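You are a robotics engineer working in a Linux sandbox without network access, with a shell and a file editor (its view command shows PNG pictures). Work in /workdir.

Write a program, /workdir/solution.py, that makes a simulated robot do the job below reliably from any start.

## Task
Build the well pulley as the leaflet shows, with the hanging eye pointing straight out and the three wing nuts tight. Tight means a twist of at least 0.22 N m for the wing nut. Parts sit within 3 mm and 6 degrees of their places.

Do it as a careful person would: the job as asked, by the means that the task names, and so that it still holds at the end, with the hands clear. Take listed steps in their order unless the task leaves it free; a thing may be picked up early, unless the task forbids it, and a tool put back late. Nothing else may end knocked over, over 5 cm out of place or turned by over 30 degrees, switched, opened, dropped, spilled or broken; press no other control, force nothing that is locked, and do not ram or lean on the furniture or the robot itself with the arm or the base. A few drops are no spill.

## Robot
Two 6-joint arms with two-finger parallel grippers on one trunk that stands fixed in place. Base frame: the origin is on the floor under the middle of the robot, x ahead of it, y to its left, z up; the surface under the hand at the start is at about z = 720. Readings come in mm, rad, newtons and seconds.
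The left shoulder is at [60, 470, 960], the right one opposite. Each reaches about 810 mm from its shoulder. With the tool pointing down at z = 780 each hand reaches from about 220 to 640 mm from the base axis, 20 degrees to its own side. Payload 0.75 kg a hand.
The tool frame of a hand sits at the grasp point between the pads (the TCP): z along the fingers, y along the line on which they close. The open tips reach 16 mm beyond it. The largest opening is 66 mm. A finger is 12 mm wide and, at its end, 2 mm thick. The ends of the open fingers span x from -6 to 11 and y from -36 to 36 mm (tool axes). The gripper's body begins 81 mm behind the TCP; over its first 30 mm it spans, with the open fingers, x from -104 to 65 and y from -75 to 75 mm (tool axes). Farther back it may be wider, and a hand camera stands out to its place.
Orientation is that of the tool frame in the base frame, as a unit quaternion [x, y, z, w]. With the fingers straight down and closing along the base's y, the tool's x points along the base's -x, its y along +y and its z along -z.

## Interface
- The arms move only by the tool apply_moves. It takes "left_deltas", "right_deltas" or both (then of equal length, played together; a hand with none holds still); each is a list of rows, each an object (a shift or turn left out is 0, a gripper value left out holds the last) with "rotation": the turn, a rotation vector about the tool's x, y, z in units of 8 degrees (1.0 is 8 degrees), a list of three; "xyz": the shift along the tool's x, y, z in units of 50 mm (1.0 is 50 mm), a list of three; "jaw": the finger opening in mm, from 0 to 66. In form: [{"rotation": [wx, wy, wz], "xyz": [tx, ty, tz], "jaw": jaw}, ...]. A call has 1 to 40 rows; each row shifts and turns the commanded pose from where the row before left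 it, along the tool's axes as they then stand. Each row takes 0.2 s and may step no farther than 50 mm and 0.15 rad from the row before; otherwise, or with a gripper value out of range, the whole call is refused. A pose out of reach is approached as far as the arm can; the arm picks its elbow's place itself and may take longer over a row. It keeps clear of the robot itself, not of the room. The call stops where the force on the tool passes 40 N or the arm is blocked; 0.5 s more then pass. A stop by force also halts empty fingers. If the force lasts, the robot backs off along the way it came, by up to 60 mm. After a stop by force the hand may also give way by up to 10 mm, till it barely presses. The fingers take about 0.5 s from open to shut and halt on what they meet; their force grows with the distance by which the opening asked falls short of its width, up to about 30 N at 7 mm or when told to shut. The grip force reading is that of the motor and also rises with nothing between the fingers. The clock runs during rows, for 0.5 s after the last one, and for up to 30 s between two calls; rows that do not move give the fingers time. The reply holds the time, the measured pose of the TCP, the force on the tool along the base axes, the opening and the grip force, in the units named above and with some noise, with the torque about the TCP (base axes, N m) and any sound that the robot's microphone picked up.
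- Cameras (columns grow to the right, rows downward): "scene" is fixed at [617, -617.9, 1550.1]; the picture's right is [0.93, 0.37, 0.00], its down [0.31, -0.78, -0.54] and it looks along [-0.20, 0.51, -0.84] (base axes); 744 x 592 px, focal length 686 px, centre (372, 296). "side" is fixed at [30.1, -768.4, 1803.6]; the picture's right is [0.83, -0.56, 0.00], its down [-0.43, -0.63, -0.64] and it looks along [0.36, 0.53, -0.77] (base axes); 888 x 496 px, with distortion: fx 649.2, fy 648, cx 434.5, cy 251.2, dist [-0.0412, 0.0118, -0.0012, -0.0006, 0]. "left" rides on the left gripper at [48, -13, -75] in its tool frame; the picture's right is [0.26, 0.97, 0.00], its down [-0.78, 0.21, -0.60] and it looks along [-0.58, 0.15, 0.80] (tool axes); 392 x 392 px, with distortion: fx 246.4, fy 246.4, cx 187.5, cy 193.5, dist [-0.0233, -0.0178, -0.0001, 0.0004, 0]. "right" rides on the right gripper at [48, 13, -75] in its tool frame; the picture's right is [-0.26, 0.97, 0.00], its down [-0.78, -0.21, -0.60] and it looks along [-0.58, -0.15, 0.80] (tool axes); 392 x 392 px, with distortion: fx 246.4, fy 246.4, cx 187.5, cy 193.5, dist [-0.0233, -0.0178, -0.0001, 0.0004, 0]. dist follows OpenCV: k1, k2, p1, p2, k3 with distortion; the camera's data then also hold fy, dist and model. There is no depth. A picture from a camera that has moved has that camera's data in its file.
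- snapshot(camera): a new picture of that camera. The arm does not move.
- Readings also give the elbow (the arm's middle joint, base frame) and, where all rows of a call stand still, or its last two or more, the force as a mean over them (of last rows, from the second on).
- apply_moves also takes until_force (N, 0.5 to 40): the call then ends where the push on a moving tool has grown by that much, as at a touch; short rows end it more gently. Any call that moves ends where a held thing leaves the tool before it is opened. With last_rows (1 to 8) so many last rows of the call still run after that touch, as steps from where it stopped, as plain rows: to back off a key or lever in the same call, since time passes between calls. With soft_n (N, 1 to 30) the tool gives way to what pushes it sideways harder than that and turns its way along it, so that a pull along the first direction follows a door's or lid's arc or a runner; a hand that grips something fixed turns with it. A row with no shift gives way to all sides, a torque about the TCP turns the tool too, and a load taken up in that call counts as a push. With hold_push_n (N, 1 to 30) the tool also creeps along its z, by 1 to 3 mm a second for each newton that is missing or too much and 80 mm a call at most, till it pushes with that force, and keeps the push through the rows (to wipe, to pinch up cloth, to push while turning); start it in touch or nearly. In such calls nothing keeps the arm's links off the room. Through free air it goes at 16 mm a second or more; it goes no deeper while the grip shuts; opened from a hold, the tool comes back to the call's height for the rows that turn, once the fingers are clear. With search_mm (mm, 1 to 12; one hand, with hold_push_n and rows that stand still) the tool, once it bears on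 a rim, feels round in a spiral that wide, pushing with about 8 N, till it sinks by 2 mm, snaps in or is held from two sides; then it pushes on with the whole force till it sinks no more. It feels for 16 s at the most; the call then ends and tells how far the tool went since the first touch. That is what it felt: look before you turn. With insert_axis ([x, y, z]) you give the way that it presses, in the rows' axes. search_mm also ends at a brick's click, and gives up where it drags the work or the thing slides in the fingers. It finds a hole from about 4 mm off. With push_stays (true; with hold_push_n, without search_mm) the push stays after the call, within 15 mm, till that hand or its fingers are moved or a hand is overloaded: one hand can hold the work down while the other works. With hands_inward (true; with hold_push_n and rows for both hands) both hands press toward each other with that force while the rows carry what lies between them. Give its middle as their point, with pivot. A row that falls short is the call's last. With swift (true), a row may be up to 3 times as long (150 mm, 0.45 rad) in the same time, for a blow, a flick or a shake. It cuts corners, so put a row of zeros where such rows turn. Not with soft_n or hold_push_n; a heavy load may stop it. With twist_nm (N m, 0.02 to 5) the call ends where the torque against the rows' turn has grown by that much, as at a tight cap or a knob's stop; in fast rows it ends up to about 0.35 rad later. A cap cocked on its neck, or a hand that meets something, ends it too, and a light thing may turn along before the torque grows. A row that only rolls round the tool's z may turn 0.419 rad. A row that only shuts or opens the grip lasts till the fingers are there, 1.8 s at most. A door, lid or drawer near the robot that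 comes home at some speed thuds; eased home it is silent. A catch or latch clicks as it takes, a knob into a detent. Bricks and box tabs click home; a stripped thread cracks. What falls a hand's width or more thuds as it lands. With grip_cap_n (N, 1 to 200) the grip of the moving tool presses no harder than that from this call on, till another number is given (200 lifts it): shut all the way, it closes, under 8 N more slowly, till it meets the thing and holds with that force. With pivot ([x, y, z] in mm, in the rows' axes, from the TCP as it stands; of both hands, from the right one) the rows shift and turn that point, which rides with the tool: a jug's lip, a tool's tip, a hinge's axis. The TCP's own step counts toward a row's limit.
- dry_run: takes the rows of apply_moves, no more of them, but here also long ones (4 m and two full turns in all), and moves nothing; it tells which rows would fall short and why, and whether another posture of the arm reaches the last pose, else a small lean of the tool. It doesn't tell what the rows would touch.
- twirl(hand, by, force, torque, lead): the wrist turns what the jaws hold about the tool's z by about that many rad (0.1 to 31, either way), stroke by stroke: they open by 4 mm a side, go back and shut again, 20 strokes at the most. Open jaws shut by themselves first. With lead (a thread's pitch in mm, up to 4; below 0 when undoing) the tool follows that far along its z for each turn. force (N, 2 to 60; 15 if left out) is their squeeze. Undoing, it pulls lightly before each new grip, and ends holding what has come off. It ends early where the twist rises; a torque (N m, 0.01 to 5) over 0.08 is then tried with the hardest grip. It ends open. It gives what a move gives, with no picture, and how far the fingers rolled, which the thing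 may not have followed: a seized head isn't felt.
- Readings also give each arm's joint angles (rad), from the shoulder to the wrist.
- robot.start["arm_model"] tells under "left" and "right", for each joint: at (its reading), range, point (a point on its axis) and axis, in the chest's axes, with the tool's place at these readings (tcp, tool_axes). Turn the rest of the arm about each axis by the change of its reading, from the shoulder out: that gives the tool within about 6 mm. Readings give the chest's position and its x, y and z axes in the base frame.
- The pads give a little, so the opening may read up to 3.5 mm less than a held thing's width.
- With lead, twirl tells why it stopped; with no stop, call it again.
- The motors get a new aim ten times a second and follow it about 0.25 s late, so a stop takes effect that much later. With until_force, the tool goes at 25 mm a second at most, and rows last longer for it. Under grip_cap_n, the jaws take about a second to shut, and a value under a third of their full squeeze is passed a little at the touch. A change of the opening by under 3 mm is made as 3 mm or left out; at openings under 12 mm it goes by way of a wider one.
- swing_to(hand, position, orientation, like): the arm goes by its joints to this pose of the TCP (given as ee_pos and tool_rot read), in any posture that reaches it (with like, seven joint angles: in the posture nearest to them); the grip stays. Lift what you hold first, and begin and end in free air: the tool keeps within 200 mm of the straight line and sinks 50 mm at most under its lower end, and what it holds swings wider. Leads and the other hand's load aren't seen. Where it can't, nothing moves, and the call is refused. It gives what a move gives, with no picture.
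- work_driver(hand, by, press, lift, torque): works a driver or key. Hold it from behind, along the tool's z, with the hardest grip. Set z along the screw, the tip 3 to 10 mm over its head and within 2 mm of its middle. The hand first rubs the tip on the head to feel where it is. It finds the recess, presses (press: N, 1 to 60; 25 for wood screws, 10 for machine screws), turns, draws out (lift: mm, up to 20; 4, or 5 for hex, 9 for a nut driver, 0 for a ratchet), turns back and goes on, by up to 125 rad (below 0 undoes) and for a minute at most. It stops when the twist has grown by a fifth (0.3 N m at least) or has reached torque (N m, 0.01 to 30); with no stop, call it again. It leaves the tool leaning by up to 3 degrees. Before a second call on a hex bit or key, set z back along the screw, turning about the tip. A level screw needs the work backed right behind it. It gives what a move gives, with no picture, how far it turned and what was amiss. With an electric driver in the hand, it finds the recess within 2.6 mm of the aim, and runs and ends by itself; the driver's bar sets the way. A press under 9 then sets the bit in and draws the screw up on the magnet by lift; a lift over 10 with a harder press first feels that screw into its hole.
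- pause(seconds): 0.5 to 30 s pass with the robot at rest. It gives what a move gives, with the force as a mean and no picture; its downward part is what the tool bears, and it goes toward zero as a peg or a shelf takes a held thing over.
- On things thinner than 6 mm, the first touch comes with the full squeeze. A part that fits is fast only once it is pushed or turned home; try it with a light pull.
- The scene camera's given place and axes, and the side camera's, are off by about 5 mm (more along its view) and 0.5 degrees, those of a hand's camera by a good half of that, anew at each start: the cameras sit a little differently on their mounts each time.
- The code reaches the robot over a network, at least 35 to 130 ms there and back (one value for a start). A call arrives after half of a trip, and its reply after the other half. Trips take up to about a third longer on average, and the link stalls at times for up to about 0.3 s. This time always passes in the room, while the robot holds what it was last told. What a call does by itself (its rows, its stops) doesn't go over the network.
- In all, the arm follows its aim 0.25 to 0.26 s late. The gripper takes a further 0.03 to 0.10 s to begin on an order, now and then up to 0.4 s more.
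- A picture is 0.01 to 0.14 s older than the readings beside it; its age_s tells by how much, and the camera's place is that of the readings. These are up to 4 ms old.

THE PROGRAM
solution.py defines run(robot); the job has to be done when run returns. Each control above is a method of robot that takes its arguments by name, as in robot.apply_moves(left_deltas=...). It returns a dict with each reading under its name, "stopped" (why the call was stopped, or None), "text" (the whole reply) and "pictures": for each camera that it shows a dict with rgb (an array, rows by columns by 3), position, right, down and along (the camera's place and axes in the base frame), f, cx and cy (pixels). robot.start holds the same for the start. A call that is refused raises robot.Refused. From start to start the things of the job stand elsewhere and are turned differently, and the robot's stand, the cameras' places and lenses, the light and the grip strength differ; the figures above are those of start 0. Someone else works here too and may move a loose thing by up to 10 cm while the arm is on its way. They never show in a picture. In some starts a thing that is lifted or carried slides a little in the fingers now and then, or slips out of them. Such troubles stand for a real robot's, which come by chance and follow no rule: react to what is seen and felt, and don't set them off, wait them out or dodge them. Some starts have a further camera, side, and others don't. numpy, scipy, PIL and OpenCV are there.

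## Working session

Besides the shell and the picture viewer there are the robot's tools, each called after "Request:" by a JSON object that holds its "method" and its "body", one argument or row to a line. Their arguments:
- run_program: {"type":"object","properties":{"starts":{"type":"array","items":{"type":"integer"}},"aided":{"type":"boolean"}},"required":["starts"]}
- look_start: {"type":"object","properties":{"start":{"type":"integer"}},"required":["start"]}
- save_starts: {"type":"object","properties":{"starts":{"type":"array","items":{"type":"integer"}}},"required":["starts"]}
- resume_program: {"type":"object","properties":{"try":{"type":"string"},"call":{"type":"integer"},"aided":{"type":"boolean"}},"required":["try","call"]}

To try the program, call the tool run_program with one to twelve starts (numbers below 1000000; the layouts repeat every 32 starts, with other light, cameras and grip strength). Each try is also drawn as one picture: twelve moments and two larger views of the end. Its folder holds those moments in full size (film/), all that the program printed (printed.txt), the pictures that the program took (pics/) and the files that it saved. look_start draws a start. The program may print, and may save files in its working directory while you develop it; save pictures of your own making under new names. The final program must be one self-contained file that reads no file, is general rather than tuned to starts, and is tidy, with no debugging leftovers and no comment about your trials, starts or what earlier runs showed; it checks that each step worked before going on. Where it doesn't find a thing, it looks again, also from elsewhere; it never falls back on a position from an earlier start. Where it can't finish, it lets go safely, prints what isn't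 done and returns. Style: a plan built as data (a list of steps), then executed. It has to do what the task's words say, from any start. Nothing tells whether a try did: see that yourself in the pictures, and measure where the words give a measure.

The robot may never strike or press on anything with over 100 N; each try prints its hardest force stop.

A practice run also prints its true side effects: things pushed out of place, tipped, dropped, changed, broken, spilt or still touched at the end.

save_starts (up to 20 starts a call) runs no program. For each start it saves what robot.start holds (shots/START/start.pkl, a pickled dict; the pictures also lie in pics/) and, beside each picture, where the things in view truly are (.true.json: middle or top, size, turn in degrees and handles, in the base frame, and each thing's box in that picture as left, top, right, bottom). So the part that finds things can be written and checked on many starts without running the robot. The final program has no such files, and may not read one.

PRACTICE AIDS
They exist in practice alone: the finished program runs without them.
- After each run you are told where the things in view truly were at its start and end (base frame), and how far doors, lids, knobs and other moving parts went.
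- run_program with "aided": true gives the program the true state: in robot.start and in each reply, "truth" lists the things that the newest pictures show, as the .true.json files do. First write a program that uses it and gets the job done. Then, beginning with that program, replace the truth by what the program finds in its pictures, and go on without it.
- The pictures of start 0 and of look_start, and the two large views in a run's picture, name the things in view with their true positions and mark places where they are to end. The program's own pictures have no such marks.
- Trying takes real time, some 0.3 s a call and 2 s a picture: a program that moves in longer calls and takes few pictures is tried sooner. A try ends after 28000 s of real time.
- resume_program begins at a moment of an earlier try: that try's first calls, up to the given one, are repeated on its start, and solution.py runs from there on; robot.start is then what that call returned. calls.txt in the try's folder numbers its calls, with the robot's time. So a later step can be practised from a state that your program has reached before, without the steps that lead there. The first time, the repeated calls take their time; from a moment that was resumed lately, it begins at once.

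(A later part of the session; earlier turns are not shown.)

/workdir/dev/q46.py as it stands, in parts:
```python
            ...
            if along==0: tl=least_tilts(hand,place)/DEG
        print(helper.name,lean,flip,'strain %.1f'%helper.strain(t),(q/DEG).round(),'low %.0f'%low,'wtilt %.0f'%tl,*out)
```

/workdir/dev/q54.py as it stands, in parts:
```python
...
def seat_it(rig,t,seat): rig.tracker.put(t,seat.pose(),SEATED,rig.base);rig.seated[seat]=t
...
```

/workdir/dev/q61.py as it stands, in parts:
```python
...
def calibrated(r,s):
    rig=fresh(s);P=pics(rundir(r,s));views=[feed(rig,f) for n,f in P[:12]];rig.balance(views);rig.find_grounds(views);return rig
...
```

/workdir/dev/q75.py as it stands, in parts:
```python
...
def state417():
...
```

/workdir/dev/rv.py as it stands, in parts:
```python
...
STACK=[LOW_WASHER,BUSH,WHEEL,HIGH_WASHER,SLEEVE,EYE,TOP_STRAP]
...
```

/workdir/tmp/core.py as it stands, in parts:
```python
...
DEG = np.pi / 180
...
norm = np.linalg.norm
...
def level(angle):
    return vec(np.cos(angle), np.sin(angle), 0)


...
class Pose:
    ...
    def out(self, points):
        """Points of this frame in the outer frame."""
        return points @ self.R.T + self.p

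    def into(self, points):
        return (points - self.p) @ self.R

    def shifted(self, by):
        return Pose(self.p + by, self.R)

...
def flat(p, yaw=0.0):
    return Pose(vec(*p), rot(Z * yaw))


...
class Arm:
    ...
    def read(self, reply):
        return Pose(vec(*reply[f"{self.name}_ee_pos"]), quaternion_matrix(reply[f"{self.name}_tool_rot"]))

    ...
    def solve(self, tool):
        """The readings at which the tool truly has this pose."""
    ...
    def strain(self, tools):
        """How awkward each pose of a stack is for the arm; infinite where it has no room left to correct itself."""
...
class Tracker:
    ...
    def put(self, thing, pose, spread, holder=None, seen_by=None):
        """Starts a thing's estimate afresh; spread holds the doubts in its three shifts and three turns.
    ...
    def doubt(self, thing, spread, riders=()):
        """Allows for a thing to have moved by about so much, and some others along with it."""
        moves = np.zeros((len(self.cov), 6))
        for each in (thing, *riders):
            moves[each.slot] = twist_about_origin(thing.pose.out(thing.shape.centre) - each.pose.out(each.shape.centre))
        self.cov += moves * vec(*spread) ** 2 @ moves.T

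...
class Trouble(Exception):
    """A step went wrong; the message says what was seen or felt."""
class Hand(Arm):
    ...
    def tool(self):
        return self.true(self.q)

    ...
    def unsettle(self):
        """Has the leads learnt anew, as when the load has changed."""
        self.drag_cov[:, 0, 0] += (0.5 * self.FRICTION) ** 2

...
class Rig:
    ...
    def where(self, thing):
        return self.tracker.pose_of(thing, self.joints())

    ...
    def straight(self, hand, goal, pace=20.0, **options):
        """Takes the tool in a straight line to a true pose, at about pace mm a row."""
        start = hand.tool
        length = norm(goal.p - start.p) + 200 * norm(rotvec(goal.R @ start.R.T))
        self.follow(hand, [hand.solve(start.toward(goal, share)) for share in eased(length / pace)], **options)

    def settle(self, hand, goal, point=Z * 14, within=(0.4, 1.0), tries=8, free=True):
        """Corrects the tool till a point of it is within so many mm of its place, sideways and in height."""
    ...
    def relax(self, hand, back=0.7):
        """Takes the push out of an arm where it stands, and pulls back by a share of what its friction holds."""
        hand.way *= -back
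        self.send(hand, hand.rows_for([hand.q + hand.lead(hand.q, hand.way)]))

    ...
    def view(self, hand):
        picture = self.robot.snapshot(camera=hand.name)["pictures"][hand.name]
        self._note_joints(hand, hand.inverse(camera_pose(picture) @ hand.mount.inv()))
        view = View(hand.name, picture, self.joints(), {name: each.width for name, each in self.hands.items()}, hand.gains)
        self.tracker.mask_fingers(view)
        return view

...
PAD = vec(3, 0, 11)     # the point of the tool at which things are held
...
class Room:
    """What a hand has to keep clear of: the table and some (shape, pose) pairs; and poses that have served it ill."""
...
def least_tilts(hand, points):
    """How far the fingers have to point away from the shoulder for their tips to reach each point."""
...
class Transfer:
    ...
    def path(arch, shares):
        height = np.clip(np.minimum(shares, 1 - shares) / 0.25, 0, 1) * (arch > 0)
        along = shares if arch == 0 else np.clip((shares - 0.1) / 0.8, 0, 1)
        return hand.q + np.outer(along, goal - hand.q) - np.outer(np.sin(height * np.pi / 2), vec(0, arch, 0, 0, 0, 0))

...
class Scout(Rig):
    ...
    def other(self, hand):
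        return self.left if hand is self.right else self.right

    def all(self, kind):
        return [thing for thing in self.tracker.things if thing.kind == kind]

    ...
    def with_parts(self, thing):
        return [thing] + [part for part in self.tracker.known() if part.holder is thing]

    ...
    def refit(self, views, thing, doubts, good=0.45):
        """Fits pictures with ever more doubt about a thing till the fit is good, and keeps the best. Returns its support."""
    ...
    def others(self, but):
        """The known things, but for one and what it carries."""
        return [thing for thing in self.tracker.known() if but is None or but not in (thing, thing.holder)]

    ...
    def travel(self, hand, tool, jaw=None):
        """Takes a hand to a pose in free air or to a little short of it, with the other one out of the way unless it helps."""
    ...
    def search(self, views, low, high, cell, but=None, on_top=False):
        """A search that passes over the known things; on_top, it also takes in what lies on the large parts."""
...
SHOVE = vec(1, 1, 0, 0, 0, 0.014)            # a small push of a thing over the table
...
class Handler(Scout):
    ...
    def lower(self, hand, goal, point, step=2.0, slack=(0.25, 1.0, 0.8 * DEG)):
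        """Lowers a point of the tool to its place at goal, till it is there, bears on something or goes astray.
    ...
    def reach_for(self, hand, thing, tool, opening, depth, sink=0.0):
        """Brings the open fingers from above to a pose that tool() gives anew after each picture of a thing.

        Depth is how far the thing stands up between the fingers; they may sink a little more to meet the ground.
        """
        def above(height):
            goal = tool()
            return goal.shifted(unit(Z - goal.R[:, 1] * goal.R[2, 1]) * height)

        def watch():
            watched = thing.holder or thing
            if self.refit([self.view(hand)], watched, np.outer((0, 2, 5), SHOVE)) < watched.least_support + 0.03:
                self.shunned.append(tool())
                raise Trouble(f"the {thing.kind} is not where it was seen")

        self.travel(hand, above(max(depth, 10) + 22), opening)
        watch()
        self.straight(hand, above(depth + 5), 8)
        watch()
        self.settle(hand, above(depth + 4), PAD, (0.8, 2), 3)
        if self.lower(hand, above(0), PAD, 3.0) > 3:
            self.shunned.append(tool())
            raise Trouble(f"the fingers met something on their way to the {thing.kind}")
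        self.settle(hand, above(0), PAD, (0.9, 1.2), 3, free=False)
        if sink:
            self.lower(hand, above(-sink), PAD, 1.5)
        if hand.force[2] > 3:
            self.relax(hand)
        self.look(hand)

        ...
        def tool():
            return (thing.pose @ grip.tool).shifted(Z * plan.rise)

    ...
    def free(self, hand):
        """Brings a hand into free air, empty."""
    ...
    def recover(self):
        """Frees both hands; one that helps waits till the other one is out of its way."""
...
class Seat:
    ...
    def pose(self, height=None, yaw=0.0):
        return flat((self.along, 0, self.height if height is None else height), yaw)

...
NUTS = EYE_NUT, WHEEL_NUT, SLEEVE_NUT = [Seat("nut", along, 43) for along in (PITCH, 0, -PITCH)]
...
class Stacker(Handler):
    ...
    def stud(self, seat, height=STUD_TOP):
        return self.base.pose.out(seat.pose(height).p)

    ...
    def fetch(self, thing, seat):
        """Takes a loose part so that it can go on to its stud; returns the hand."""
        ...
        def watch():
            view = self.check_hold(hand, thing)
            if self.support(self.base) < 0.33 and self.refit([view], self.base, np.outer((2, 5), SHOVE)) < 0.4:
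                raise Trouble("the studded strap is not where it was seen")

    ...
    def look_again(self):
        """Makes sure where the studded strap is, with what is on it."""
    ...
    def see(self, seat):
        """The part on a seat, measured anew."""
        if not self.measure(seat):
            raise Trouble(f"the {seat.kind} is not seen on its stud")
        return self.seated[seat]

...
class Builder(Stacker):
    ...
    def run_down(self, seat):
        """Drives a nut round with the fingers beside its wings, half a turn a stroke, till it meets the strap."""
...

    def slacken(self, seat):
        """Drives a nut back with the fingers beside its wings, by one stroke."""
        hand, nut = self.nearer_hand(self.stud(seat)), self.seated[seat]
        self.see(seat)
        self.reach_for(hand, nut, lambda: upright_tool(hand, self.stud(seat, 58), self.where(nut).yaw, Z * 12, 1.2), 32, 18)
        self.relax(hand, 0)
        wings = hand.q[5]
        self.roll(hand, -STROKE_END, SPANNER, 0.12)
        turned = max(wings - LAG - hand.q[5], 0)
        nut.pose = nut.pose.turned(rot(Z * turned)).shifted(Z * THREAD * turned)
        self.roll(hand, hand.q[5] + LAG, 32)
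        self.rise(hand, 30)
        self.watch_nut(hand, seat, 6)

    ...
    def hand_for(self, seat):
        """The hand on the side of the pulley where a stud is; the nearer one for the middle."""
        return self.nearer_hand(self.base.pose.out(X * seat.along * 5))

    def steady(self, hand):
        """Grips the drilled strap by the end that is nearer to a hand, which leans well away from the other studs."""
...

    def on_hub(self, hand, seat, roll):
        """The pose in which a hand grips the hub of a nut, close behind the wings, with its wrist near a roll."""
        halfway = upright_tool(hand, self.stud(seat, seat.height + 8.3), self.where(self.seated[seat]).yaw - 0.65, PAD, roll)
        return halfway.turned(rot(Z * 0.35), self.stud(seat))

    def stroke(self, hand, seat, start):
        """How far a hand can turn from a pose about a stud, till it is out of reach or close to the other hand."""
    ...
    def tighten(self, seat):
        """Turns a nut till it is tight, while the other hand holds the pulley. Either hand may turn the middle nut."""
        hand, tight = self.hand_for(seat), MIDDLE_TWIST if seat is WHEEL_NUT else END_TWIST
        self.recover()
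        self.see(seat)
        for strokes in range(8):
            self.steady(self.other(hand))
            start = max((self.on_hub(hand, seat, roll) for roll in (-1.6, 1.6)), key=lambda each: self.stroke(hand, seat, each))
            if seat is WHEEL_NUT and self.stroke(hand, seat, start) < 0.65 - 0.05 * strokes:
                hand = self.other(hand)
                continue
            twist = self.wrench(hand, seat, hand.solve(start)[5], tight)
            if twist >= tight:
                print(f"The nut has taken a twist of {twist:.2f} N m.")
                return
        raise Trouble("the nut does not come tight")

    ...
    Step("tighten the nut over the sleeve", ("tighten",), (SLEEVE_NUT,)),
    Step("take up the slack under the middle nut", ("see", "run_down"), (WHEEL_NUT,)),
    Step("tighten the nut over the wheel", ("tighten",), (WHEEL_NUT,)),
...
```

```bash
cd /workdir; grep -n "def on_mat" -A6 src/*.py; sed -n 270,304p src/p1*.py; python3 - <<'E'
p='src/p8_handling.py';s=open(p).read()
old=s[s.index("            if self.refit([self.view(hand)], watched"):s.index("        if sink:")]
new='''            if self.refit([self.view(hand)], watched, np.outer((0, 2, 5), SHOVE)) < watched.least_support + 0.03:
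                raise Trouble(f"the {thing.kind} is not where it was seen")

        try:
            self.travel(hand, above(max(depth, 10) + 22), opening)
            watch()
            self.straight(hand, above(depth + 5), 8)
            watch()
            self.settle(hand, above(depth + 4), PAD, (0.8, 2), 3)
            if self.lower(hand, above(0), PAD, 3.0) > 3:
                raise Trouble(f"the fingers met something on their way to the {thing.kind}")
        except Trouble:
            self.shunned.append(tool())
            raise
        self.settle(hand, above(0), PAD, (0.9, 1.2), 3, free=False)
'''
s=s.replace(old,new);open(p,'w').write(s)

p='src/p9b_screwing.py';s=open(p).read()
old='''    def on_hub(self, hand, seat, roll):'''
new='''    def shift_toward(self, hand, seat):
        """The lengthwise shift of the pulley after which a hand need not lean far to reach a stud. None if it helps little."""
        way = level(self.base.pose.yaw) * np.sign(self.base.pose.into(hand.shoulder)[0])
        room = Room([(thing.shape, thing.pose) for thing in self.others(self.base) if thing is not self.mat])
        tilts, best = least_tilts(hand, self.stud(seat) + np.outer(range(0, 81, 8), way)) / DEG, None
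        for step in range(1, len(tilts)) if tilts[0] > 15 else ():
            shift = 8 * step * way
            gap = min(room.gap(part.shape, self.where(part).shifted(shift + 5 * way), 3) for part in self.with_parts(self.base))
            overhangs = np.any(np.abs(self.mat.pose.into(self.base.pose.p + shift)[:2]) > (70, 62))
            if gap < 2 or overhangs or np.isinf(self.helper.strain(self.helper.tool.shifted(shift))):
                break
            if tilts[step] < tilts[0] - 2:
                best = shift
            if tilts[step] < 11:
                break
        return best

    def hand_over(self, hand, seat):
        """Has the other hand hold the pulley, after sliding it over the mat if this one would have to lean far."""
        helper = self.other(hand)
        self.steady(helper)
        shift, start = self.shift_toward(hand, seat), helper.tool.out(PAD)
        if shift is not None:
            try:
                self.straight(helper, helper.tool.shifted(shift), 3, rest=3, free=False)
            finally:
                self.base.pose = self.base.pose.shifted((helper.tool.out(PAD) - start) * (1, 1, 0))
                self.tracker.doubt(self.base, 3 * SHOVE)
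            self.relax(helper, 0)
            helper.unsettle()
            self.recover()
            self.look_again()
            self.steady(helper)
            print(f"The pulley has been slid {norm(helper.tool.out(PAD) - start):.0f} mm toward the {hand.name} hand.")

    def on_hub(self, hand, seat, roll):'''
s=s.replace(old,new)
s=s.replace('''            self.steady(self.other(hand))
            start = max(''','''            self.hand_over(hand, seat)
            start = max(''')
open(p,'w').write(s)
p='src/p9c_plan.py';s=open(p).read()
s=s.replace('("see", "run_down"), (WHEEL_NUT,)','("snug",), (WHEEL_NUT,)');open(p,'w').write(s)
p='src/p9b_screwing.py';s=open(p).read()
s=s.replace('''    def slacken(self, seat):''','''    def snug(self, seat):
        """Runs a nut down once more, with both hands free."""
        self.recover()
        self.see(seat)
        self.run_down(seat)

    def slacken(self, seat):''').replace('''                self.see(seat)
                self.run_down(seat)
        raise Trouble("the eye turns''','''                self.snug(seat)
        raise Trouble("the eye turns''')
open(p,'w').write(s)
E
cat src/p*.py > tmp/core.py; grep -n "def doubt" -A22 src/p3*.py; grep -n "def pose_of" -A10 src/p3*.py;  grep -n "def known" -A4 src/p3*.py
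```

```text
src/p7_scout.py:207:    def on_mat(self, pose):
src/p7_scout.py-208-        ends = self.mat.pose.into(pose.out(np.outer((-PITCH, PITCH), X)))
src/p7_scout.py-209-        return bool(np.all(np.abs(ends[:, :2]) < (132, 75)) and pose.tilt < 3 * DEG and pose.p[2] < TABLE + 8.5)
src/p7_scout.py-210-
src/p7_scout.py-211-    def find_parts(self, things, views, low, high, levels=LOW_LEVELS):
src/p7_scout.py-212-        """Searches pictures for those of some things that are missing."""
src/p7_scout.py-213-        search = self.search(views, low, high, 1.5)
    holes = [((0, 0, 13 + facing * half), r, facing) for facing in (1, -1) for r, half in ((8.2, 13), (45, 9.1))]
    return Shape([lathe([(15, 0), (15, 26)])], holes, [(line(a, b, 3), 3.3) for a, b in spokes],
                 rim + [rod(a, b, 3.1, 6) for a, b in spokes], [lathe([(56, 4), (56, 22.2)], sides=48)], step=3)


def peg(x, y, radius, top):
    return lathe([(radius, 9), (radius, top)], (x, y), 10)


SHAPES = {
    "mat": Shape([box((270, 160, 5), (0, 0, 2.5))], step=6, creases=False),
    "parts board": Shape([box((180, 210, 9), (0, 0, 4.5))], step=5, fillers=[
        *(peg(x, -72, 3, 15) for x in (-58, 0, 58)), peg(-58, -5, 3.2, 25), peg(-58, 65, 3.2, 25), peg(0, 65, 3.2, 25),
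        *(solid for x in (0, 58) for solid in (box((9, 36, 8), (x, -5, 13)), peg(x, -5, 3.2, 20.5)))]),
    "wheel board": Shape([box((220, 210, 9), (0, 0, 4.5))], step=5, fillers=[
        peg(45, 0, 5, 19), *(box((56, 8, 8), (-70, y, 13)) for y in (-50, 50))]),
    "leaflet": Shape([np.array([(x, y, z) for x in (-211, 211) for y, z in ((0, 0), (155, 268), (197, 0))])], step=8),
    "stand": Shape([box((200, 1300, 120), (95, 0, 60))], step=10),
    "clutter": Shape([np.array([(x, y, z) for x in (-300, 300) for y, z in ((0, 0), (60, 150), (300, 150), (300, 0))])],
                     step=10),
    "studded strap": Shape([box((180, 44, PLATE), (0, 0, PLATE / 2))] + [
        lathe([(4, PLATE), (4, STUD_TOP - 1.3), (3.1, STUD_TOP)], (x, 0), 16) for x in (-PITCH, 0, PITCH)], step=2),
    "drilled strap": Shape([box((180, 44, PLATE), (0, 0, PLATE / 2))], [
        ((x, 0, z), 5, facing) for x in (-PITCH, 0, PITCH) for z, facing in ((PLATE, 1), (0, -1))], step=2),
    "washer": tube(14, 4, 4.6),
    "bush": tube(7.9, 27, 4.6),
    "sleeve": tube(8, 35, 4.8),
    "wheel": wheel_shape(),
    "eye": Shape([lathe([(10.4, 0), (10.4, 35)])], [((0, 0, 35), 4.8, 1), ((0, 0, 0), 4.8, -1)],
                 [(circle((EYE_REACH, 0, 17.5), 18, 2.5), 3.8), (line((11, 0, 17.5), (21, 0, 17.5), 2), 4.8)],
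                 ring_of_rods((EYE_REACH, 0, 17.5), 18, 3.3, 12) + [rod((9, 0, 17.5), (24, 0, 17.5), 4.5)]),
    "nut": Shape([lathe([(8, 0), (7, 9)])] + [
        np.array([(s * x, y, z) for x, z in WING for y in (-1.6, 1.6)]) for s in (-1, 1)],
        [((0, 0, 9), 4.1, 1), ((0, 0, 0), 4.1, -1)]),
}
283:    def doubt(self, thing, spread, riders=()):
284-        """Allows for a thing to have moved by about so much, and some others along with it."""
285-        moves = np.zeros((len(self.cov), 6))
286-        for each in (thing, *riders):
287-            moves[each.slot] = twist_about_origin(thing.pose.out(thing.shape.centre) - each.pose.out(each.shape.centre))
288-        self.cov += moves * vec(*spread) ** 2 @ moves.T
289-
290-    def arm_moved(self, name, travel):
291-        """What was learnt about the arm's error at one place fades with the way that it has gone (mm)."""
292-        keep = np.exp(-travel / 80)
293-        first = self.arm_slots[name].start
294-        rest = slice(first + Arm.REST.start, first + Arm.REST.stop)
295-        self.arms[name].errors[Arm.REST] *= keep
296-        self.cov[rest, :] *= keep
297-        self.cov[:, rest] *= keep
298-        self.cov[rest, rest] += np.diag(Arm.SPREAD[Arm.REST] ** 2) * (1 - keep * keep)
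299-
300-    def _tool_twists(self, name, q):
301-        tool, columns = self.arms[name].true(q, twists=True)
302-        twists = np.zeros((6, len(self.cov)))
303-        first = self.arm_slots[name].start
304-        twists[:, first:first + columns.shape[1]] = twist_about_origin(tool.p) @ columns
305-        return tool, twists
252:    def pose_of(self, thing, joints):
253-        holder = thing.holder
254-        if holder is None:
255-            return thing.pose
256-        return (holder.true(joints[holder.name]) if isinstance(holder, Arm) else self.pose_of(holder, joints)) @ thing.pose
257-
258-    def put(self, thing, pose, spread, holder=None, seen_by=None):
259-        """Starts a thing's estimate afresh; spread holds the doubts in its three shifts and three turns.
260-
261-        A loose thing also shares the errors of the view that it was seen by.
262-        """
249:    def known(self):
250-        return [thing for thing in self.things if thing.pose is not None and getattr(thing.holder, "pose", 0) is not None]
251-
252-    def pose_of(self, thing, joints):
253-        holder = thing.holder
```

View /workdir/runs/037_start419/film.png

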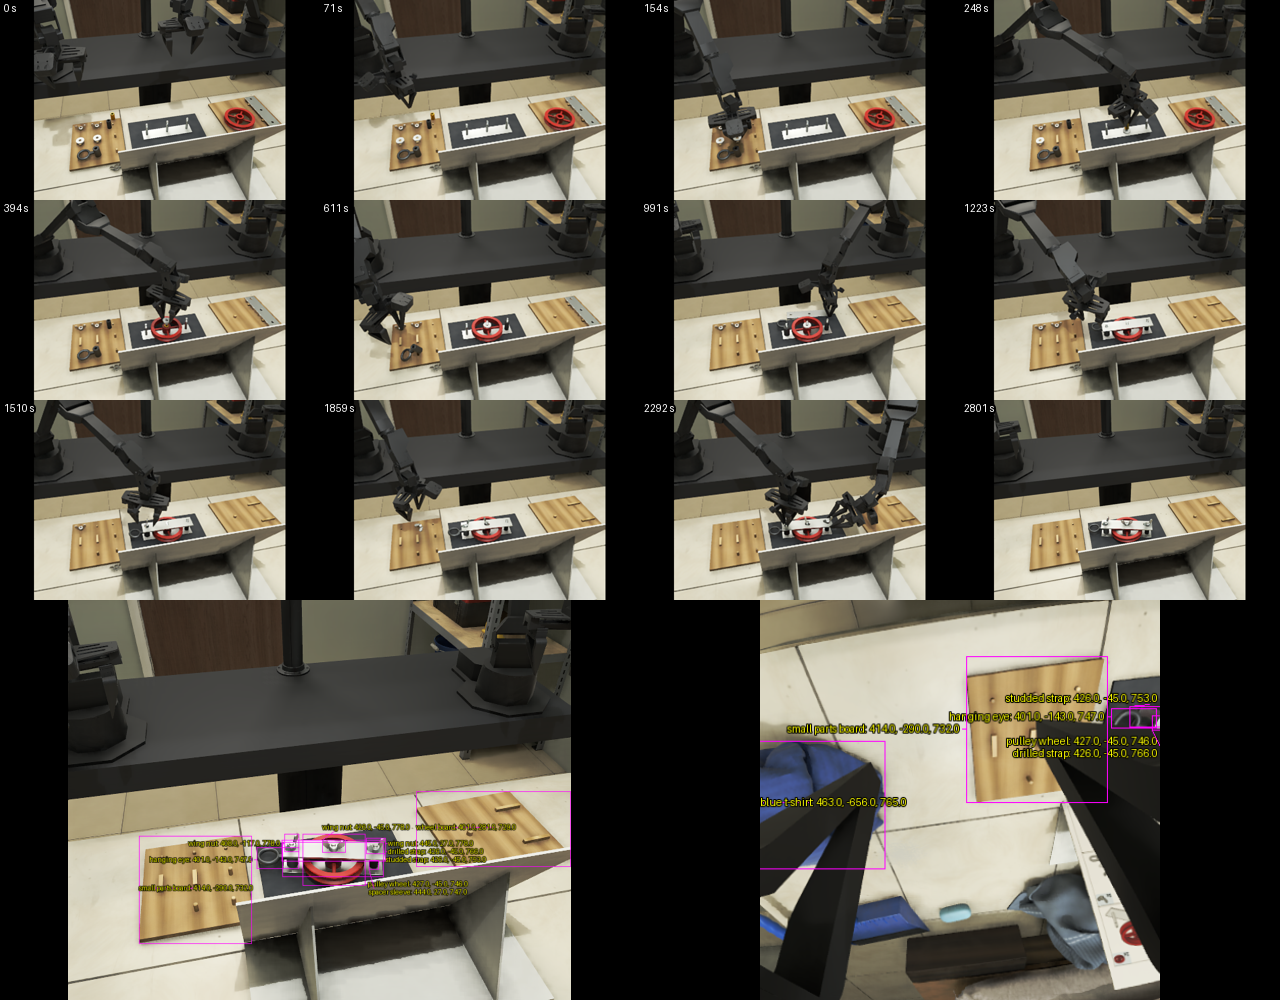

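```bash
cd /workdir; sed -i 's/> (70, 62))/> (62, 70))/' src/p9b_screwing.py; cat src/p*.py > tmp/core.py; cd dev; cat > q76.py <<'E'
from q61 import *
from q54 import seat_it
np.set_printoptions(precision=0,suppress=True,linewidth=200)
for r,s,p,yaw in [(37,420,(509,-65),-99),(37,420,(518,-72),-99),(35,400,(423,-105),-102),(37,418,(514,-8),-98),(37,416,(495,-43),-100),(37,423,(489,-35),-107),(37,419,(426,-45),-104),(37,417,(400,-86),-93)]:
    rig=calibrated(r,s);T=rig.tracker
    T.put(rig.base,flat((*p,725),yaw*DEG),(2,2,.1,.001,.001,.02))
    free=lambda k:next(t for t in rig.all(k) if t.pose is None)
    for seat in STACK+NUTS: seat_it(rig,free(seat.kind),seat)
    def reach_for(hand,thing,tool,*a): hand.q=hand.solve(tool());hand.width=43.7
    rig.reach_for=reach_for;rig.set_jaw=lambda *a:None;rig.relax=lambda *a:None;rig.look_again=lambda:None
    def recover(): rig.helper=None
    def straight(hand,goal,*a,**k): hand.q=hand.solve(goal)
    rig.recover=recover;rig.straight=straight
    print(s,'mat',rig.mat.pose.p,'%.0f'%(rig.mat.pose.yaw/DEG),[t.kind for t in rig.others(rig.base)])
    for seat,hand in [(EYE_NUT,rig.right),(SLEEVE_NUT,rig.left),(WHEEL_NUT,None),(WHEEL_NUT,0)]:
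        hand=hand or (rig.hand_for(seat) if hand is None else rig.other(last));last=hand
        t0=least_tilts(hand,rig.stud(seat))/DEG;t=time.time();rig.hand_over(hand,seat)
        st=[]
        for yaw in range(0,180,20):
            rig.seated[seat].pose=seat.pose(yaw=yaw*DEG)
            st.append(10*max(rig.stroke(hand,seat,rig.on_hub(hand,seat,roll)) for roll in (-1.6,1.6)))
        print('   ',seat.along,hand.name,'tilt %.0f -> %.0f'%(t0,least_tilts(hand,rig.stud(seat))/DEG),rig.base.pose.p,'in mat',rig.mat.pose.into(rig.base.pose.p),'helper q',rig.helper.q/DEG,'strain %.1f'%rig.helper.strain(rig.helper.tool),'strokes',np.array(st))
E
timeout 560 python3 q76.py
```

```text
420 mat [556. -31. 720.] -90 ['mat', 'parts board', 'wheel board', 'leaflet']
    75.0 right tilt 0 -> 0 [509. -65. 725.] in mat [ 34. -47.   5.] helper q [-32.  78.  37. -55.  59. -81.] strain 1.3 strokes [28. 28. 28. 28. 28. 28. 28. 28. 28.]
The pulley has been slid 64 mm toward the left hand.
    -75.0 left tilt 18 -> 10 [519.  -2. 725.] in mat [-29. -37.   5.] helper q [29. 60. 72. 67. 37. 81.] strain 1.0 strokes [13. 13. 13. 13. 12. 12. 12. 12. 12.]
The pulley has been slid 48 mm toward the right hand.
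    0 right tilt 19 -> 10 [512. -49. 725.] in mat [ 18. -44.   5.] helper q [-30.  76.  40. -56.  59. -79.] strain 1.2 strokes [12. 12. 12. 11. 14. 13. 13. 13. 13.]
The pulley has been slid 80 mm toward the left hand.
    0 left tilt 28 -> 15 [524.  30. 725.] in mat [-61. -32.   5.] helper q [31. 63. 68. 76. 38. 75.] strain 1.3 strokes [ 8.  9.  9.  9.  8.  8.  8.  8. 10.]
420 mat [556. -31. 720.] -90 ['mat', 'parts board', 'wheel board', 'leaflet']
    75.0 right tilt 0 -> 0 [518. -72. 725.] in mat [ 41. -38.   5.] helper q [ -37.   91.    0.  -24.   77. -112.] strain inf strokes [28. 28. 28. 28. 28. 28. 28. 28. 28.]
The pulley has been slid 80 mm toward the left hand.
    -75.0 left tilt 21 -> 11 [531.   7. 725.] in mat [-38. -25.   5.] helper q [29. 62. 67. 64. 38. 85.] strain 1.0 strokes [13. 13. 12. 12. 12. 12. 11. 11. 11.]
The pulley has been slid 24 mm toward the left hand.
    0 left tilt 20 -> 17 [534.  31. 725.] in mat [-62. -22.   5.] helper q [30. 65. 65. 74. 39. 77.] strain 1.2 strokes [8. 8. 9. 9. 8. 8. 8. 8. 9.]
The pulley has been slid 80 mm toward the right hand.
    0 right tilt 28 -> 12 [522. -48. 725.] in mat [ 17. -34.   5.] helper q [-30.  78.  34. -50.  61. -84.] strain 1.2 strokes [11. 11. 11. 11. 12. 12. 12. 11. 11.]
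400 mat [463. -76. 720.] -90 ['mat', 'parts board', 'wheel board', 'leaflet']
    75.0 right tilt 0 -> 0 [ 423. -105.  725.] in mat [ 29. -40.   5.] helper q [-39.  68.  58. -65.  46. -72.] strain 1.2 strokes [28. 28. 28. 28. 28. 28. 28. 28. 28.]
    -75.0 left tilt 13 -> 13 [ 423. -105.  725.] in mat [ 29. -40.   5.] helper q [ 23.  43. 111.  96.  34.  39.] strain 1.2 strokes [14. 13. 13. 13. 13. 12. 12. 12. 13.]
    0 right tilt 0 -> 0 [ 423. -105.  725.] in mat [ 29. -40.   5.] helper q [-39.  68.  58. -65.  46. -72.] strain 1.2 strokes [ 1.  4.  8. 11. 15. 18. 22. 25. -1.]
The pulley has been slid 80 mm toward the left hand.
    0 left tilt 25 -> 12 [440. -27. 725.] in mat [-49. -24.   5.] helper q [ 31.  50. 100. 105.  34.  39.] strain 1.5 strokes [14. 14. 14. 13. 13. 13. 13. 13. 13.]
418 mat [563. -25. 720.] -90 ['mat', 'parts board', 'wheel board', 'leaflet']
    75.0 right tilt 4 -> 4 [514.  -8. 725.] in mat [-16. -49.   5.] helper q [-25.  71.  50. -59.  58. -80.] strain 1.1 strokes [28. 28. 28. 28. 28. 28. 28. 28. 28.]
    -75.0 left tilt 10 -> 10 [514.  -8. 725.] in mat [-16. -49.   5.] helper q [29. 58. 76. 68. 33. 73.] strain 1.0 strokes [14. 14. 13. 13. 13. 12. 12. 12. 13.]
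The pulley has been slid 40 mm toward the right hand.
    0 right tilt 17 -> 10 [508. -48. 725.] in mat [ 23. -54.   5.] helper q [-29.  74.  44. -62.  57. -82.] strain 1.2 strokes [15. 15. 14. 11. 15. 16. 16. 16. 15.]
The pulley has been slid 80 mm toward the left hand.
    0 left tilt 27 -> 14 [520.  32. 725.] in mat [-56. -43.   5.] helper q [32. 62. 71. 77. 34. 68.] strain 1.2 strokes [ 9.  9. 10. 10.  9.  9.  9.  9. 11.]
416 mat [556. -29. 720.] -89 ['mat', 'parts board', 'wheel board', 'leaflet']
    75.0 right tilt 0 -> 0 [495. -43. 725.] in mat [ 13. -61.   5.] helper q [-30.  72.  50. -60.  55. -77.] strain 1.2 strokes [28. 28. 28. 28. 28. 28. 28. 28. 28.]
    -75.0 left tilt 12 -> 12 [495. -43. 725.] in mat [ 13. -61.   5.] helper q [23. 55. 85. 86. 40. 56.] strain 1.2 strokes [13. 13. 12. 12. 12. 12. 11. 11. 13.]
    0 right tilt 9 -> 9 [495. -43. 725.] in mat [ 13. -61.   5.] helper q [-30.  72.  50. -60.  55. -77.] strain 1.2 strokes [14. 14. 13. 13. 15. 15. 15. 15. 14.]
The pulley has been slid 72 mm toward the left hand.
    0 left tilt 23 -> 13 [508.  28. 725.] in mat [-58. -47.   5.] helper q [30. 61. 73. 86. 38. 63.] strain 1.4 strokes [12. 12. 13. 12. 12. 12. 12. 11. 13.]
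423 mat [536. -89. 720.] -88 ['mat', 'parts board', 'wheel board', 'leaflet']
    75.0 right tilt 0 -> 0 [489. -35. 725.] in mat [-56. -45.   5.] helper q [-29.  79.  36. -54.  67. -74.] strain 1.3 strokes [28. 28. 28. 28. 28. 28. 28. 28. 28.]
    -75.0 left tilt 12 -> 12 [489. -35. 725.] in mat [-56. -45.   5.] helper q [32. 52. 91. 88. 31. 57.] strain 1.2 strokes [11. 11. 11. 11. 10. 10. 10. 10. 10.]
    0 right tilt 9 -> 9 [489. -35. 725.] in mat [-56. -45.   5.] helper q [-29.  79.  36. -54.  67. -74.] strain 1.3 strokes [13. 13. 12. 12. 12. 14. 14. 14. 13.]
    0 left tilt 20 -> 20 [489. -35. 725.] in mat [-56. -45.   5.] helper q [32. 52. 91. 88. 31. 57.] strain 1.2 strokes [-1. -1.  6.  6. -1.  2. -1. -1. -1.]
419 mat [421. -39. 720.] -90 ['mat', 'parts board', 'wheel board', 'leaflet']
    75.0 right tilt 0 -> 0 [426. -45. 725.] in mat [6. 5. 5.] helper q [-33.  65.  65. -66.  52. -64.] strain 1.2 strokes [28. 28. 28. 28. 28. 28. 28. 28. 28.]
    -75.0 left tilt 3 -> 3 [426. -45. 725.] in mat [6. 5. 5.] helper q [ 33.  46. 106. 104.  31.  33.] strain 1.4 strokes [28. 28. 28. 28. 28. 28. 28. 28. 28.]
    0 right tilt 0 -> 0 [426. -45. 725.] in mat [6. 5. 5.] helper q [-33.  65.  65. -66.  52. -64.] strain 1.2 strokes [ 0.  4.  7. 11. 14. 18. 21. 25. -1.]
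    0 left tilt 13 -> 13 [426. -45. 725.] in mat [6. 5. 5.] helper q [ 33.  46. 106. 104.  31.  33.] strain 1.4 strokes [10. 11. 11. 11. 10. 10. 10. 10. 12.]
417 mat [440. -84. 720.] -99 ['mat', 'parts board', 'wheel board', 'leaflet']
    75.0 right tilt 0 -> 0 [400. -86. 725.] in mat [  9. -39.   5.] helper q [-43.  58.  77. -71.  35. -67.] strain 1.1 strokes [28. 28. 28. 28. 28. 28. 28. 28. 28.]
    -75.0 left tilt 5 -> 5 [400. -86. 725.] in mat [  9. -39.   5.] helper q [ 23.  47. 106.  91.  45.  39.] strain 1.4 strokes [22. 22. 25. 25. 24. 24. 23. 22. 22.]
    0 right tilt 0 -> 0 [400. -86. 725.] in mat [  9. -39.   5.] helper q [-43.  58.  77. -71.  35. -67.] strain 1.1 strokes [ 1.  5.  8. 12. 15. 19. 22. 26. -1.]
The pulley has been slid 48 mm toward the left hand.
    0 left tilt 18 -> 9 [403. -38. 725.] in mat [-39. -44.   5.] helper q [31. 48. 99. 83. 37. 55.] strain 1.1 strokes [14. 14. 14. 14. 14. 14. 13. 13. 15.]
```

```bash
cd /workdir; python3 - <<'E'
p='src/p9b_screwing.py';s=open(p).read()
old='''        self.recover()
        self.see(seat)
        for strokes in range(8):'''
new='''        self.recover()
        self.see(seat)
        # A hand that would not even reach its end to hold it has that end brought nearer first.
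        for end in (EYE_NUT, SLEEVE_NUT):
            if least_tilts(self.hand_for(end), self.stud(end)) > 19 * DEG:
                self.hand_over(self.hand_for(end), end)
        for strokes in range(8):'''
assert old in s;s=s.replace(old,new)
s=s.replace('''            self.steady(helper)
            print(f"The pulley has been slid {norm(helper.tool.out(PAD) - start):.0f} mm toward the {hand.name} hand.")''','''            self.steady(helper)
            print(f"The pulley has been slid by {norm(helper.tool.out(PAD) - start):.0f} mm toward the {hand.name} hand.")''')
open(p,'w').write(s)
E
cat src/p*.py > tmp/core.py; python3 dev/build.py; awk 'length>135{print FILENAME": "FNR": "length}' solution.py; python3 - <<'E'
import ast,re,collections,builtins
src=open('/workdir/solution.py').read();t=ast.parse(src)
words=collections.Counter(re.findall(r'[A-Za-z_]\w*',src))
defs=[n.name for n in ast.walk(t) if isinstance(n,(ast.FunctionDef,ast.ClassDef))]+[x.id for n in t.body if isinstance(n,ast.Assign) for g in n.targets for x in ast.walk(g) if isinstance(x,ast.Name)]+[a.asname or a.name for n in t.body if isinstance(n,(ast.Import,ast.ImportFrom)) for a in n.names]
print('unused',[d for d in defs if words[d]<2 and not d.startswith('__')])
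stored={n.id for n in ast.walk(t) if isinstance(n,ast.Name) and isinstance(n.ctx,ast.Store)}|{a.arg for n in ast.walk(t) if isinstance(n,ast.arguments) for a in n.args+n.kwonlyargs+[x for x in (n.vararg,n.kwarg) if x]}|set(defs)|set(dir(builtins))|{n.name for n in ast.walk(t) if isinstance(n,ast.ExceptHandler)}
print('undefined',{n.id for n in ast.walk(t) if isinstance(n,ast.Name) and isinstance(n.ctx,ast.Load)}-stored)
print([l for l in src.splitlines() if re.search(r'\bopen\(|pickle|imwrite|truth|trial|debug',l)])
import sys;sys.path.insert(0,'/workdir');import solution
print([m for s in solution.PLAN for m in s.methods if not hasattr(solution.Builder,m)],len(src.splitlines()))
E
sed -n 1,22p solution.py; sed -n '/def steady/,/def check_pulley/p' solution.py; cd dev; timeout 200 python3 q75.py | grep -v '^     ' | head; cp ../solution.py ../tmp/solution_038.py
```

```text
unused []
undefined set()
[]
[] 3016
"""Builds the well pulley with two arms.

The hand cameras fit the outlines of known shapes. One Kalman filter holds the places of all things and the
errors of both arms, so that every picture also calibrates the arm that took it. Lengths are in mm, angles in rad.
"""
import os

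os.environ.setdefault("OPENBLAS_NUM_THREADS", "1")

from contextlib import suppress
from copy import copy
from dataclasses import dataclass
from functools import cached_property
from itertools import product

import cv2
import numpy as np
from scipy.spatial import ConvexHull, cKDTree

cv2.setNumThreads(1)

# ---------------------------------------------------------------------------------------------------- geometry
    def steady(self, hand):
        """Grips the drilled strap by the end that is nearer to a hand, which leans well away from the other studs."""
        if self.helper is hand:
            return
        self.recover()
        room, outward = self.room(), np.pi * (self.base.pose.into(hand.shoulder)[0] < 0)

        def tool(lean):
            end, R = self.base.pose @ flat(Z * 41, outward), hand_axes(self.base.pose.yaw + outward, -lean)
            return Pose(end.out(X * 82) - R @ PAD, R)

        lean = min(np.arange(29, 51, 3) * DEG, key=lambda each: hand.strain(tool(each)) + room.crowding(tool(each), [60]) - 8 * each)
        self.reach_for(hand, self.base, lambda: tool(lean), 62, 25)
        self.set_jaw(hand, 0)
        if abs(hand.width - 43.7) > 3.5:
            raise Trouble(f"the fingers shut to {hand.width} mm on the drilled strap")
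        self.relax(hand, 0)
        self.tracker.doubt(self.base, 1.5 * SHOVE)
        self.helper = hand

    def shift_toward(self, hand, seat):
        """The lengthwise shift of the pulley after which a hand need not lean far to reach a stud. None if it helps little."""
        way = level(self.base.pose.yaw) * np.sign(self.base.pose.into(hand.shoulder)[0])
        room = Room([(thing.shape, thing.pose) for thing in self.others(self.base) if thing is not self.mat])
        tilts, best = least_tilts(hand, self.stud(seat) + np.outer(range(0, 81, 8), way)) / DEG, None
        for step in range(1, len(tilts)) if tilts[0] > 15 else ():
            shift = 8 * step * way
            gap = min(room.gap(part.shape, self.where(part).shifted(shift + 5 * way), 3) for part in self.with_parts(self.base))
            overhangs = np.any(np.abs(self.mat.pose.into(self.base.pose.p + shift)[:2]) > (62, 70))
            if gap < 2 or overhangs or np.isinf(self.helper.strain(self.helper.tool.shifted(shift))):
                break
            if tilts[step] < tilts[0] - 2:
                best = shift
            if tilts[step] < 11:
                break
        return best

    def hand_over(self, hand, seat):
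        """Has the other hand hold the pulley, after sliding it over the mat if this one would have to lean far."""
        helper = self.other(hand)
        self.steady(helper)
        shift, start = self.shift_toward(hand, seat), helper.tool.out(PAD)
        if shift is not None:
            try:
                self.straight(helper, helper.tool.shifted(shift), 3, rest=3, free=False)
            finally:
                self.base.pose = self.base.pose.shifted((helper.tool.out(PAD) - start) * (1, 1, 0))
                self.tracker.doubt(self.base, 3 * SHOVE)
            self.relax(helper, 0)
            helper.unsettle()
            self.recover()
            self.look_again()
            self.steady(helper)
            print(f"The pulley has been slid by {norm(helper.tool.out(PAD) - start):.0f} mm toward the {hand.name} hand.")

    def on_hub(self, hand, seat, roll):
        """The pose in which a hand grips the hub of a nut, close behind the wings, with its wrist near a roll."""
        halfway = upright_tool(hand, self.stud(seat, seat.height + 8.3), self.where(self.seated[seat]).yaw - 0.65, PAD, roll)
        return halfway.turned(rot(Z * 0.35), self.stud(seat))

    def stroke(self, hand, seat, start):
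        """How far a hand can turn from a pose about a stud, till it is out of reach or close to the other hand."""
        room = self.room()
        for turn in np.arange(0, 3, 0.1):
            tool = start.turned(rot(-Z * turn), self.stud(seat))
            if not hand.reaches(hand.solve(tool)) or room.gap(BODY, tool) < 12:
                break
        return turn - 0.1

    def wrench(self, hand, seat, roll, tight):
        """Grips a nut by its hub and turns against the wings, till it takes a twist or the stroke ends. Returns the twist."""
        def taken():
            """The readings are noisy, so one alone counts for less than the mean of two."""
            return max(np.mean(twists[-2:]), twists[-1] - 0.08)

        nut, twists, turn = self.seated[seat], [0.0], 0.0
        self.reach_for(hand, nut, lambda: self.on_hub(hand, seat, roll), 27, 17)
        # A hand that leans meets the strap with its lower finger, and goes deeper once the fingers are closer.
        if abs(hand.tool.R[2, 1]) > 0.17:
            self.set_jaw(hand, 18)
            self.lower(hand, hand.tool.shifted(-Z * 5), PAD, 1.5)
            self.relax(hand)
        self.set_jaw(hand, 0)
        if not 12 < hand.width < 22:
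            raise Trouble(f"the fingers shut to {hand.width} mm on the nut's hub")
        self.relax(hand, 0)
        start, stroke = hand.tool, self.stroke(hand, seat, hand.tool)
        while turn < stroke and taken() < tight:
            turn = min(turn + np.clip(0.3 * (tight - twists[-1]), 0.025, 0.14 if twists[-1] < 0.3 else 0.09), stroke)
            self.follow(hand, [hand.solve(start.turned(rot(-Z * turn), self.stud(seat)))], rest=2, free=False)
            twists.append(-hand.torque @ hand.tool.axis)
        nut.pose = nut.pose.turned(rot(-Z * max(turn - twists[-1] / 2, 0)))
        self.relax(hand, 0)
        self.set_jaw(hand, 30)
        self.rise(hand, 40)
        self.watch_nut(hand, seat, 2)
        self.measure(seat, hand)
        return taken()

    def tighten(self, seat):
        """Turns a nut till it is tight, while the other hand holds the pulley. Either hand may turn the middle nut."""
        hand, tight = self.hand_for(seat), MIDDLE_TWIST if seat is WHEEL_NUT else END_TWIST
        self.recover()
        self.see(seat)
        # A hand that would not even reach its end to hold it has that end brought nearer first.
        for end in (EYE_NUT, SLEEVE_NUT):
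            if least_tilts(self.hand_for(end), self.stud(end)) > 19 * DEG:
                self.hand_over(self.hand_for(end), end)
        for strokes in range(8):
            self.hand_over(hand, seat)
            start = max((self.on_hub(hand, seat, roll) for roll in (-1.6, 1.6)), key=lambda each: self.stroke(hand, seat, each))
            if seat is WHEEL_NUT and self.stroke(hand, seat, start) < 0.65 - 0.05 * strokes:
                hand = self.other(hand)
                continue
            twist = self.wrench(hand, seat, hand.solve(start)[5], tight)
            if twist >= tight:
                print(f"The nut has taken a twist of {twist:.2f} N m.")
                return
        raise Trouble("the nut does not come tight")

    def check_pulley(self):
[ 334. -444.  732.] 113.95875512800576 [-3. -8. -4.] 0.5765560424008004
0 cost 4.9 tilt 36 q [-24.  33. 130.  65.  42.  31.] from [  1.  21. 127.   1.  33. -77.] gaps 5.559691170320377 25.470999356480316 30.0 30
   the right hand finds no free way
1 cost 4.9 tilt 36 q [-24.  33. 130.  65.  42.  31.] from [  1.  21. 127.   1.  33. -77.] gaps 5.559691170320377 25.470999356480316 30.0 30
   the right hand finds no free way
2 cost 5.0 tilt 36 q [-24.  33. 130.  65.  42.  31.] from [  1.  21. 127.   1.  33. -77.] gaps 5.559691170320377 25.470999356480316 30.0 30
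   the right hand finds no free way
3 cost 5.0 tilt 36 q [-24.  33. 130.  65.  42.  31.] from [  1.  21. 127.   1.  33. -77.] gaps 5.559691170320377 25.470999356480316 30.0 30
   the right hand finds no free way
4 cost 5.1 tilt 36 q [-24.  33. 130.  65.  42.  31.] from [  1.  21. 127.   1.  33. -77.] gaps 5.559691170320377 25.470999356480316 30.0 30
```

```bash
cd /workdir/dev; cat > q77.py <<'E'
from q75 import *
rig,nut=state417()
class Stop(Exception): pass
def follow(hand,path,*a,**k): print('   goes',len(path),path[-1]/DEG);raise Stop
rig.follow=follow;rig.park=lambda h:None
for i in range(7):
    try: rig.fetch(nut,SLEEVE_NUT)
    except Trouble as e: print(i,e)
    except Stop: break
E
timeout 300 python3 q77.py
```

```text
0 the right hand finds no free way
   goes 2 [  3.  25. 125.   1.  32. -63.]
```

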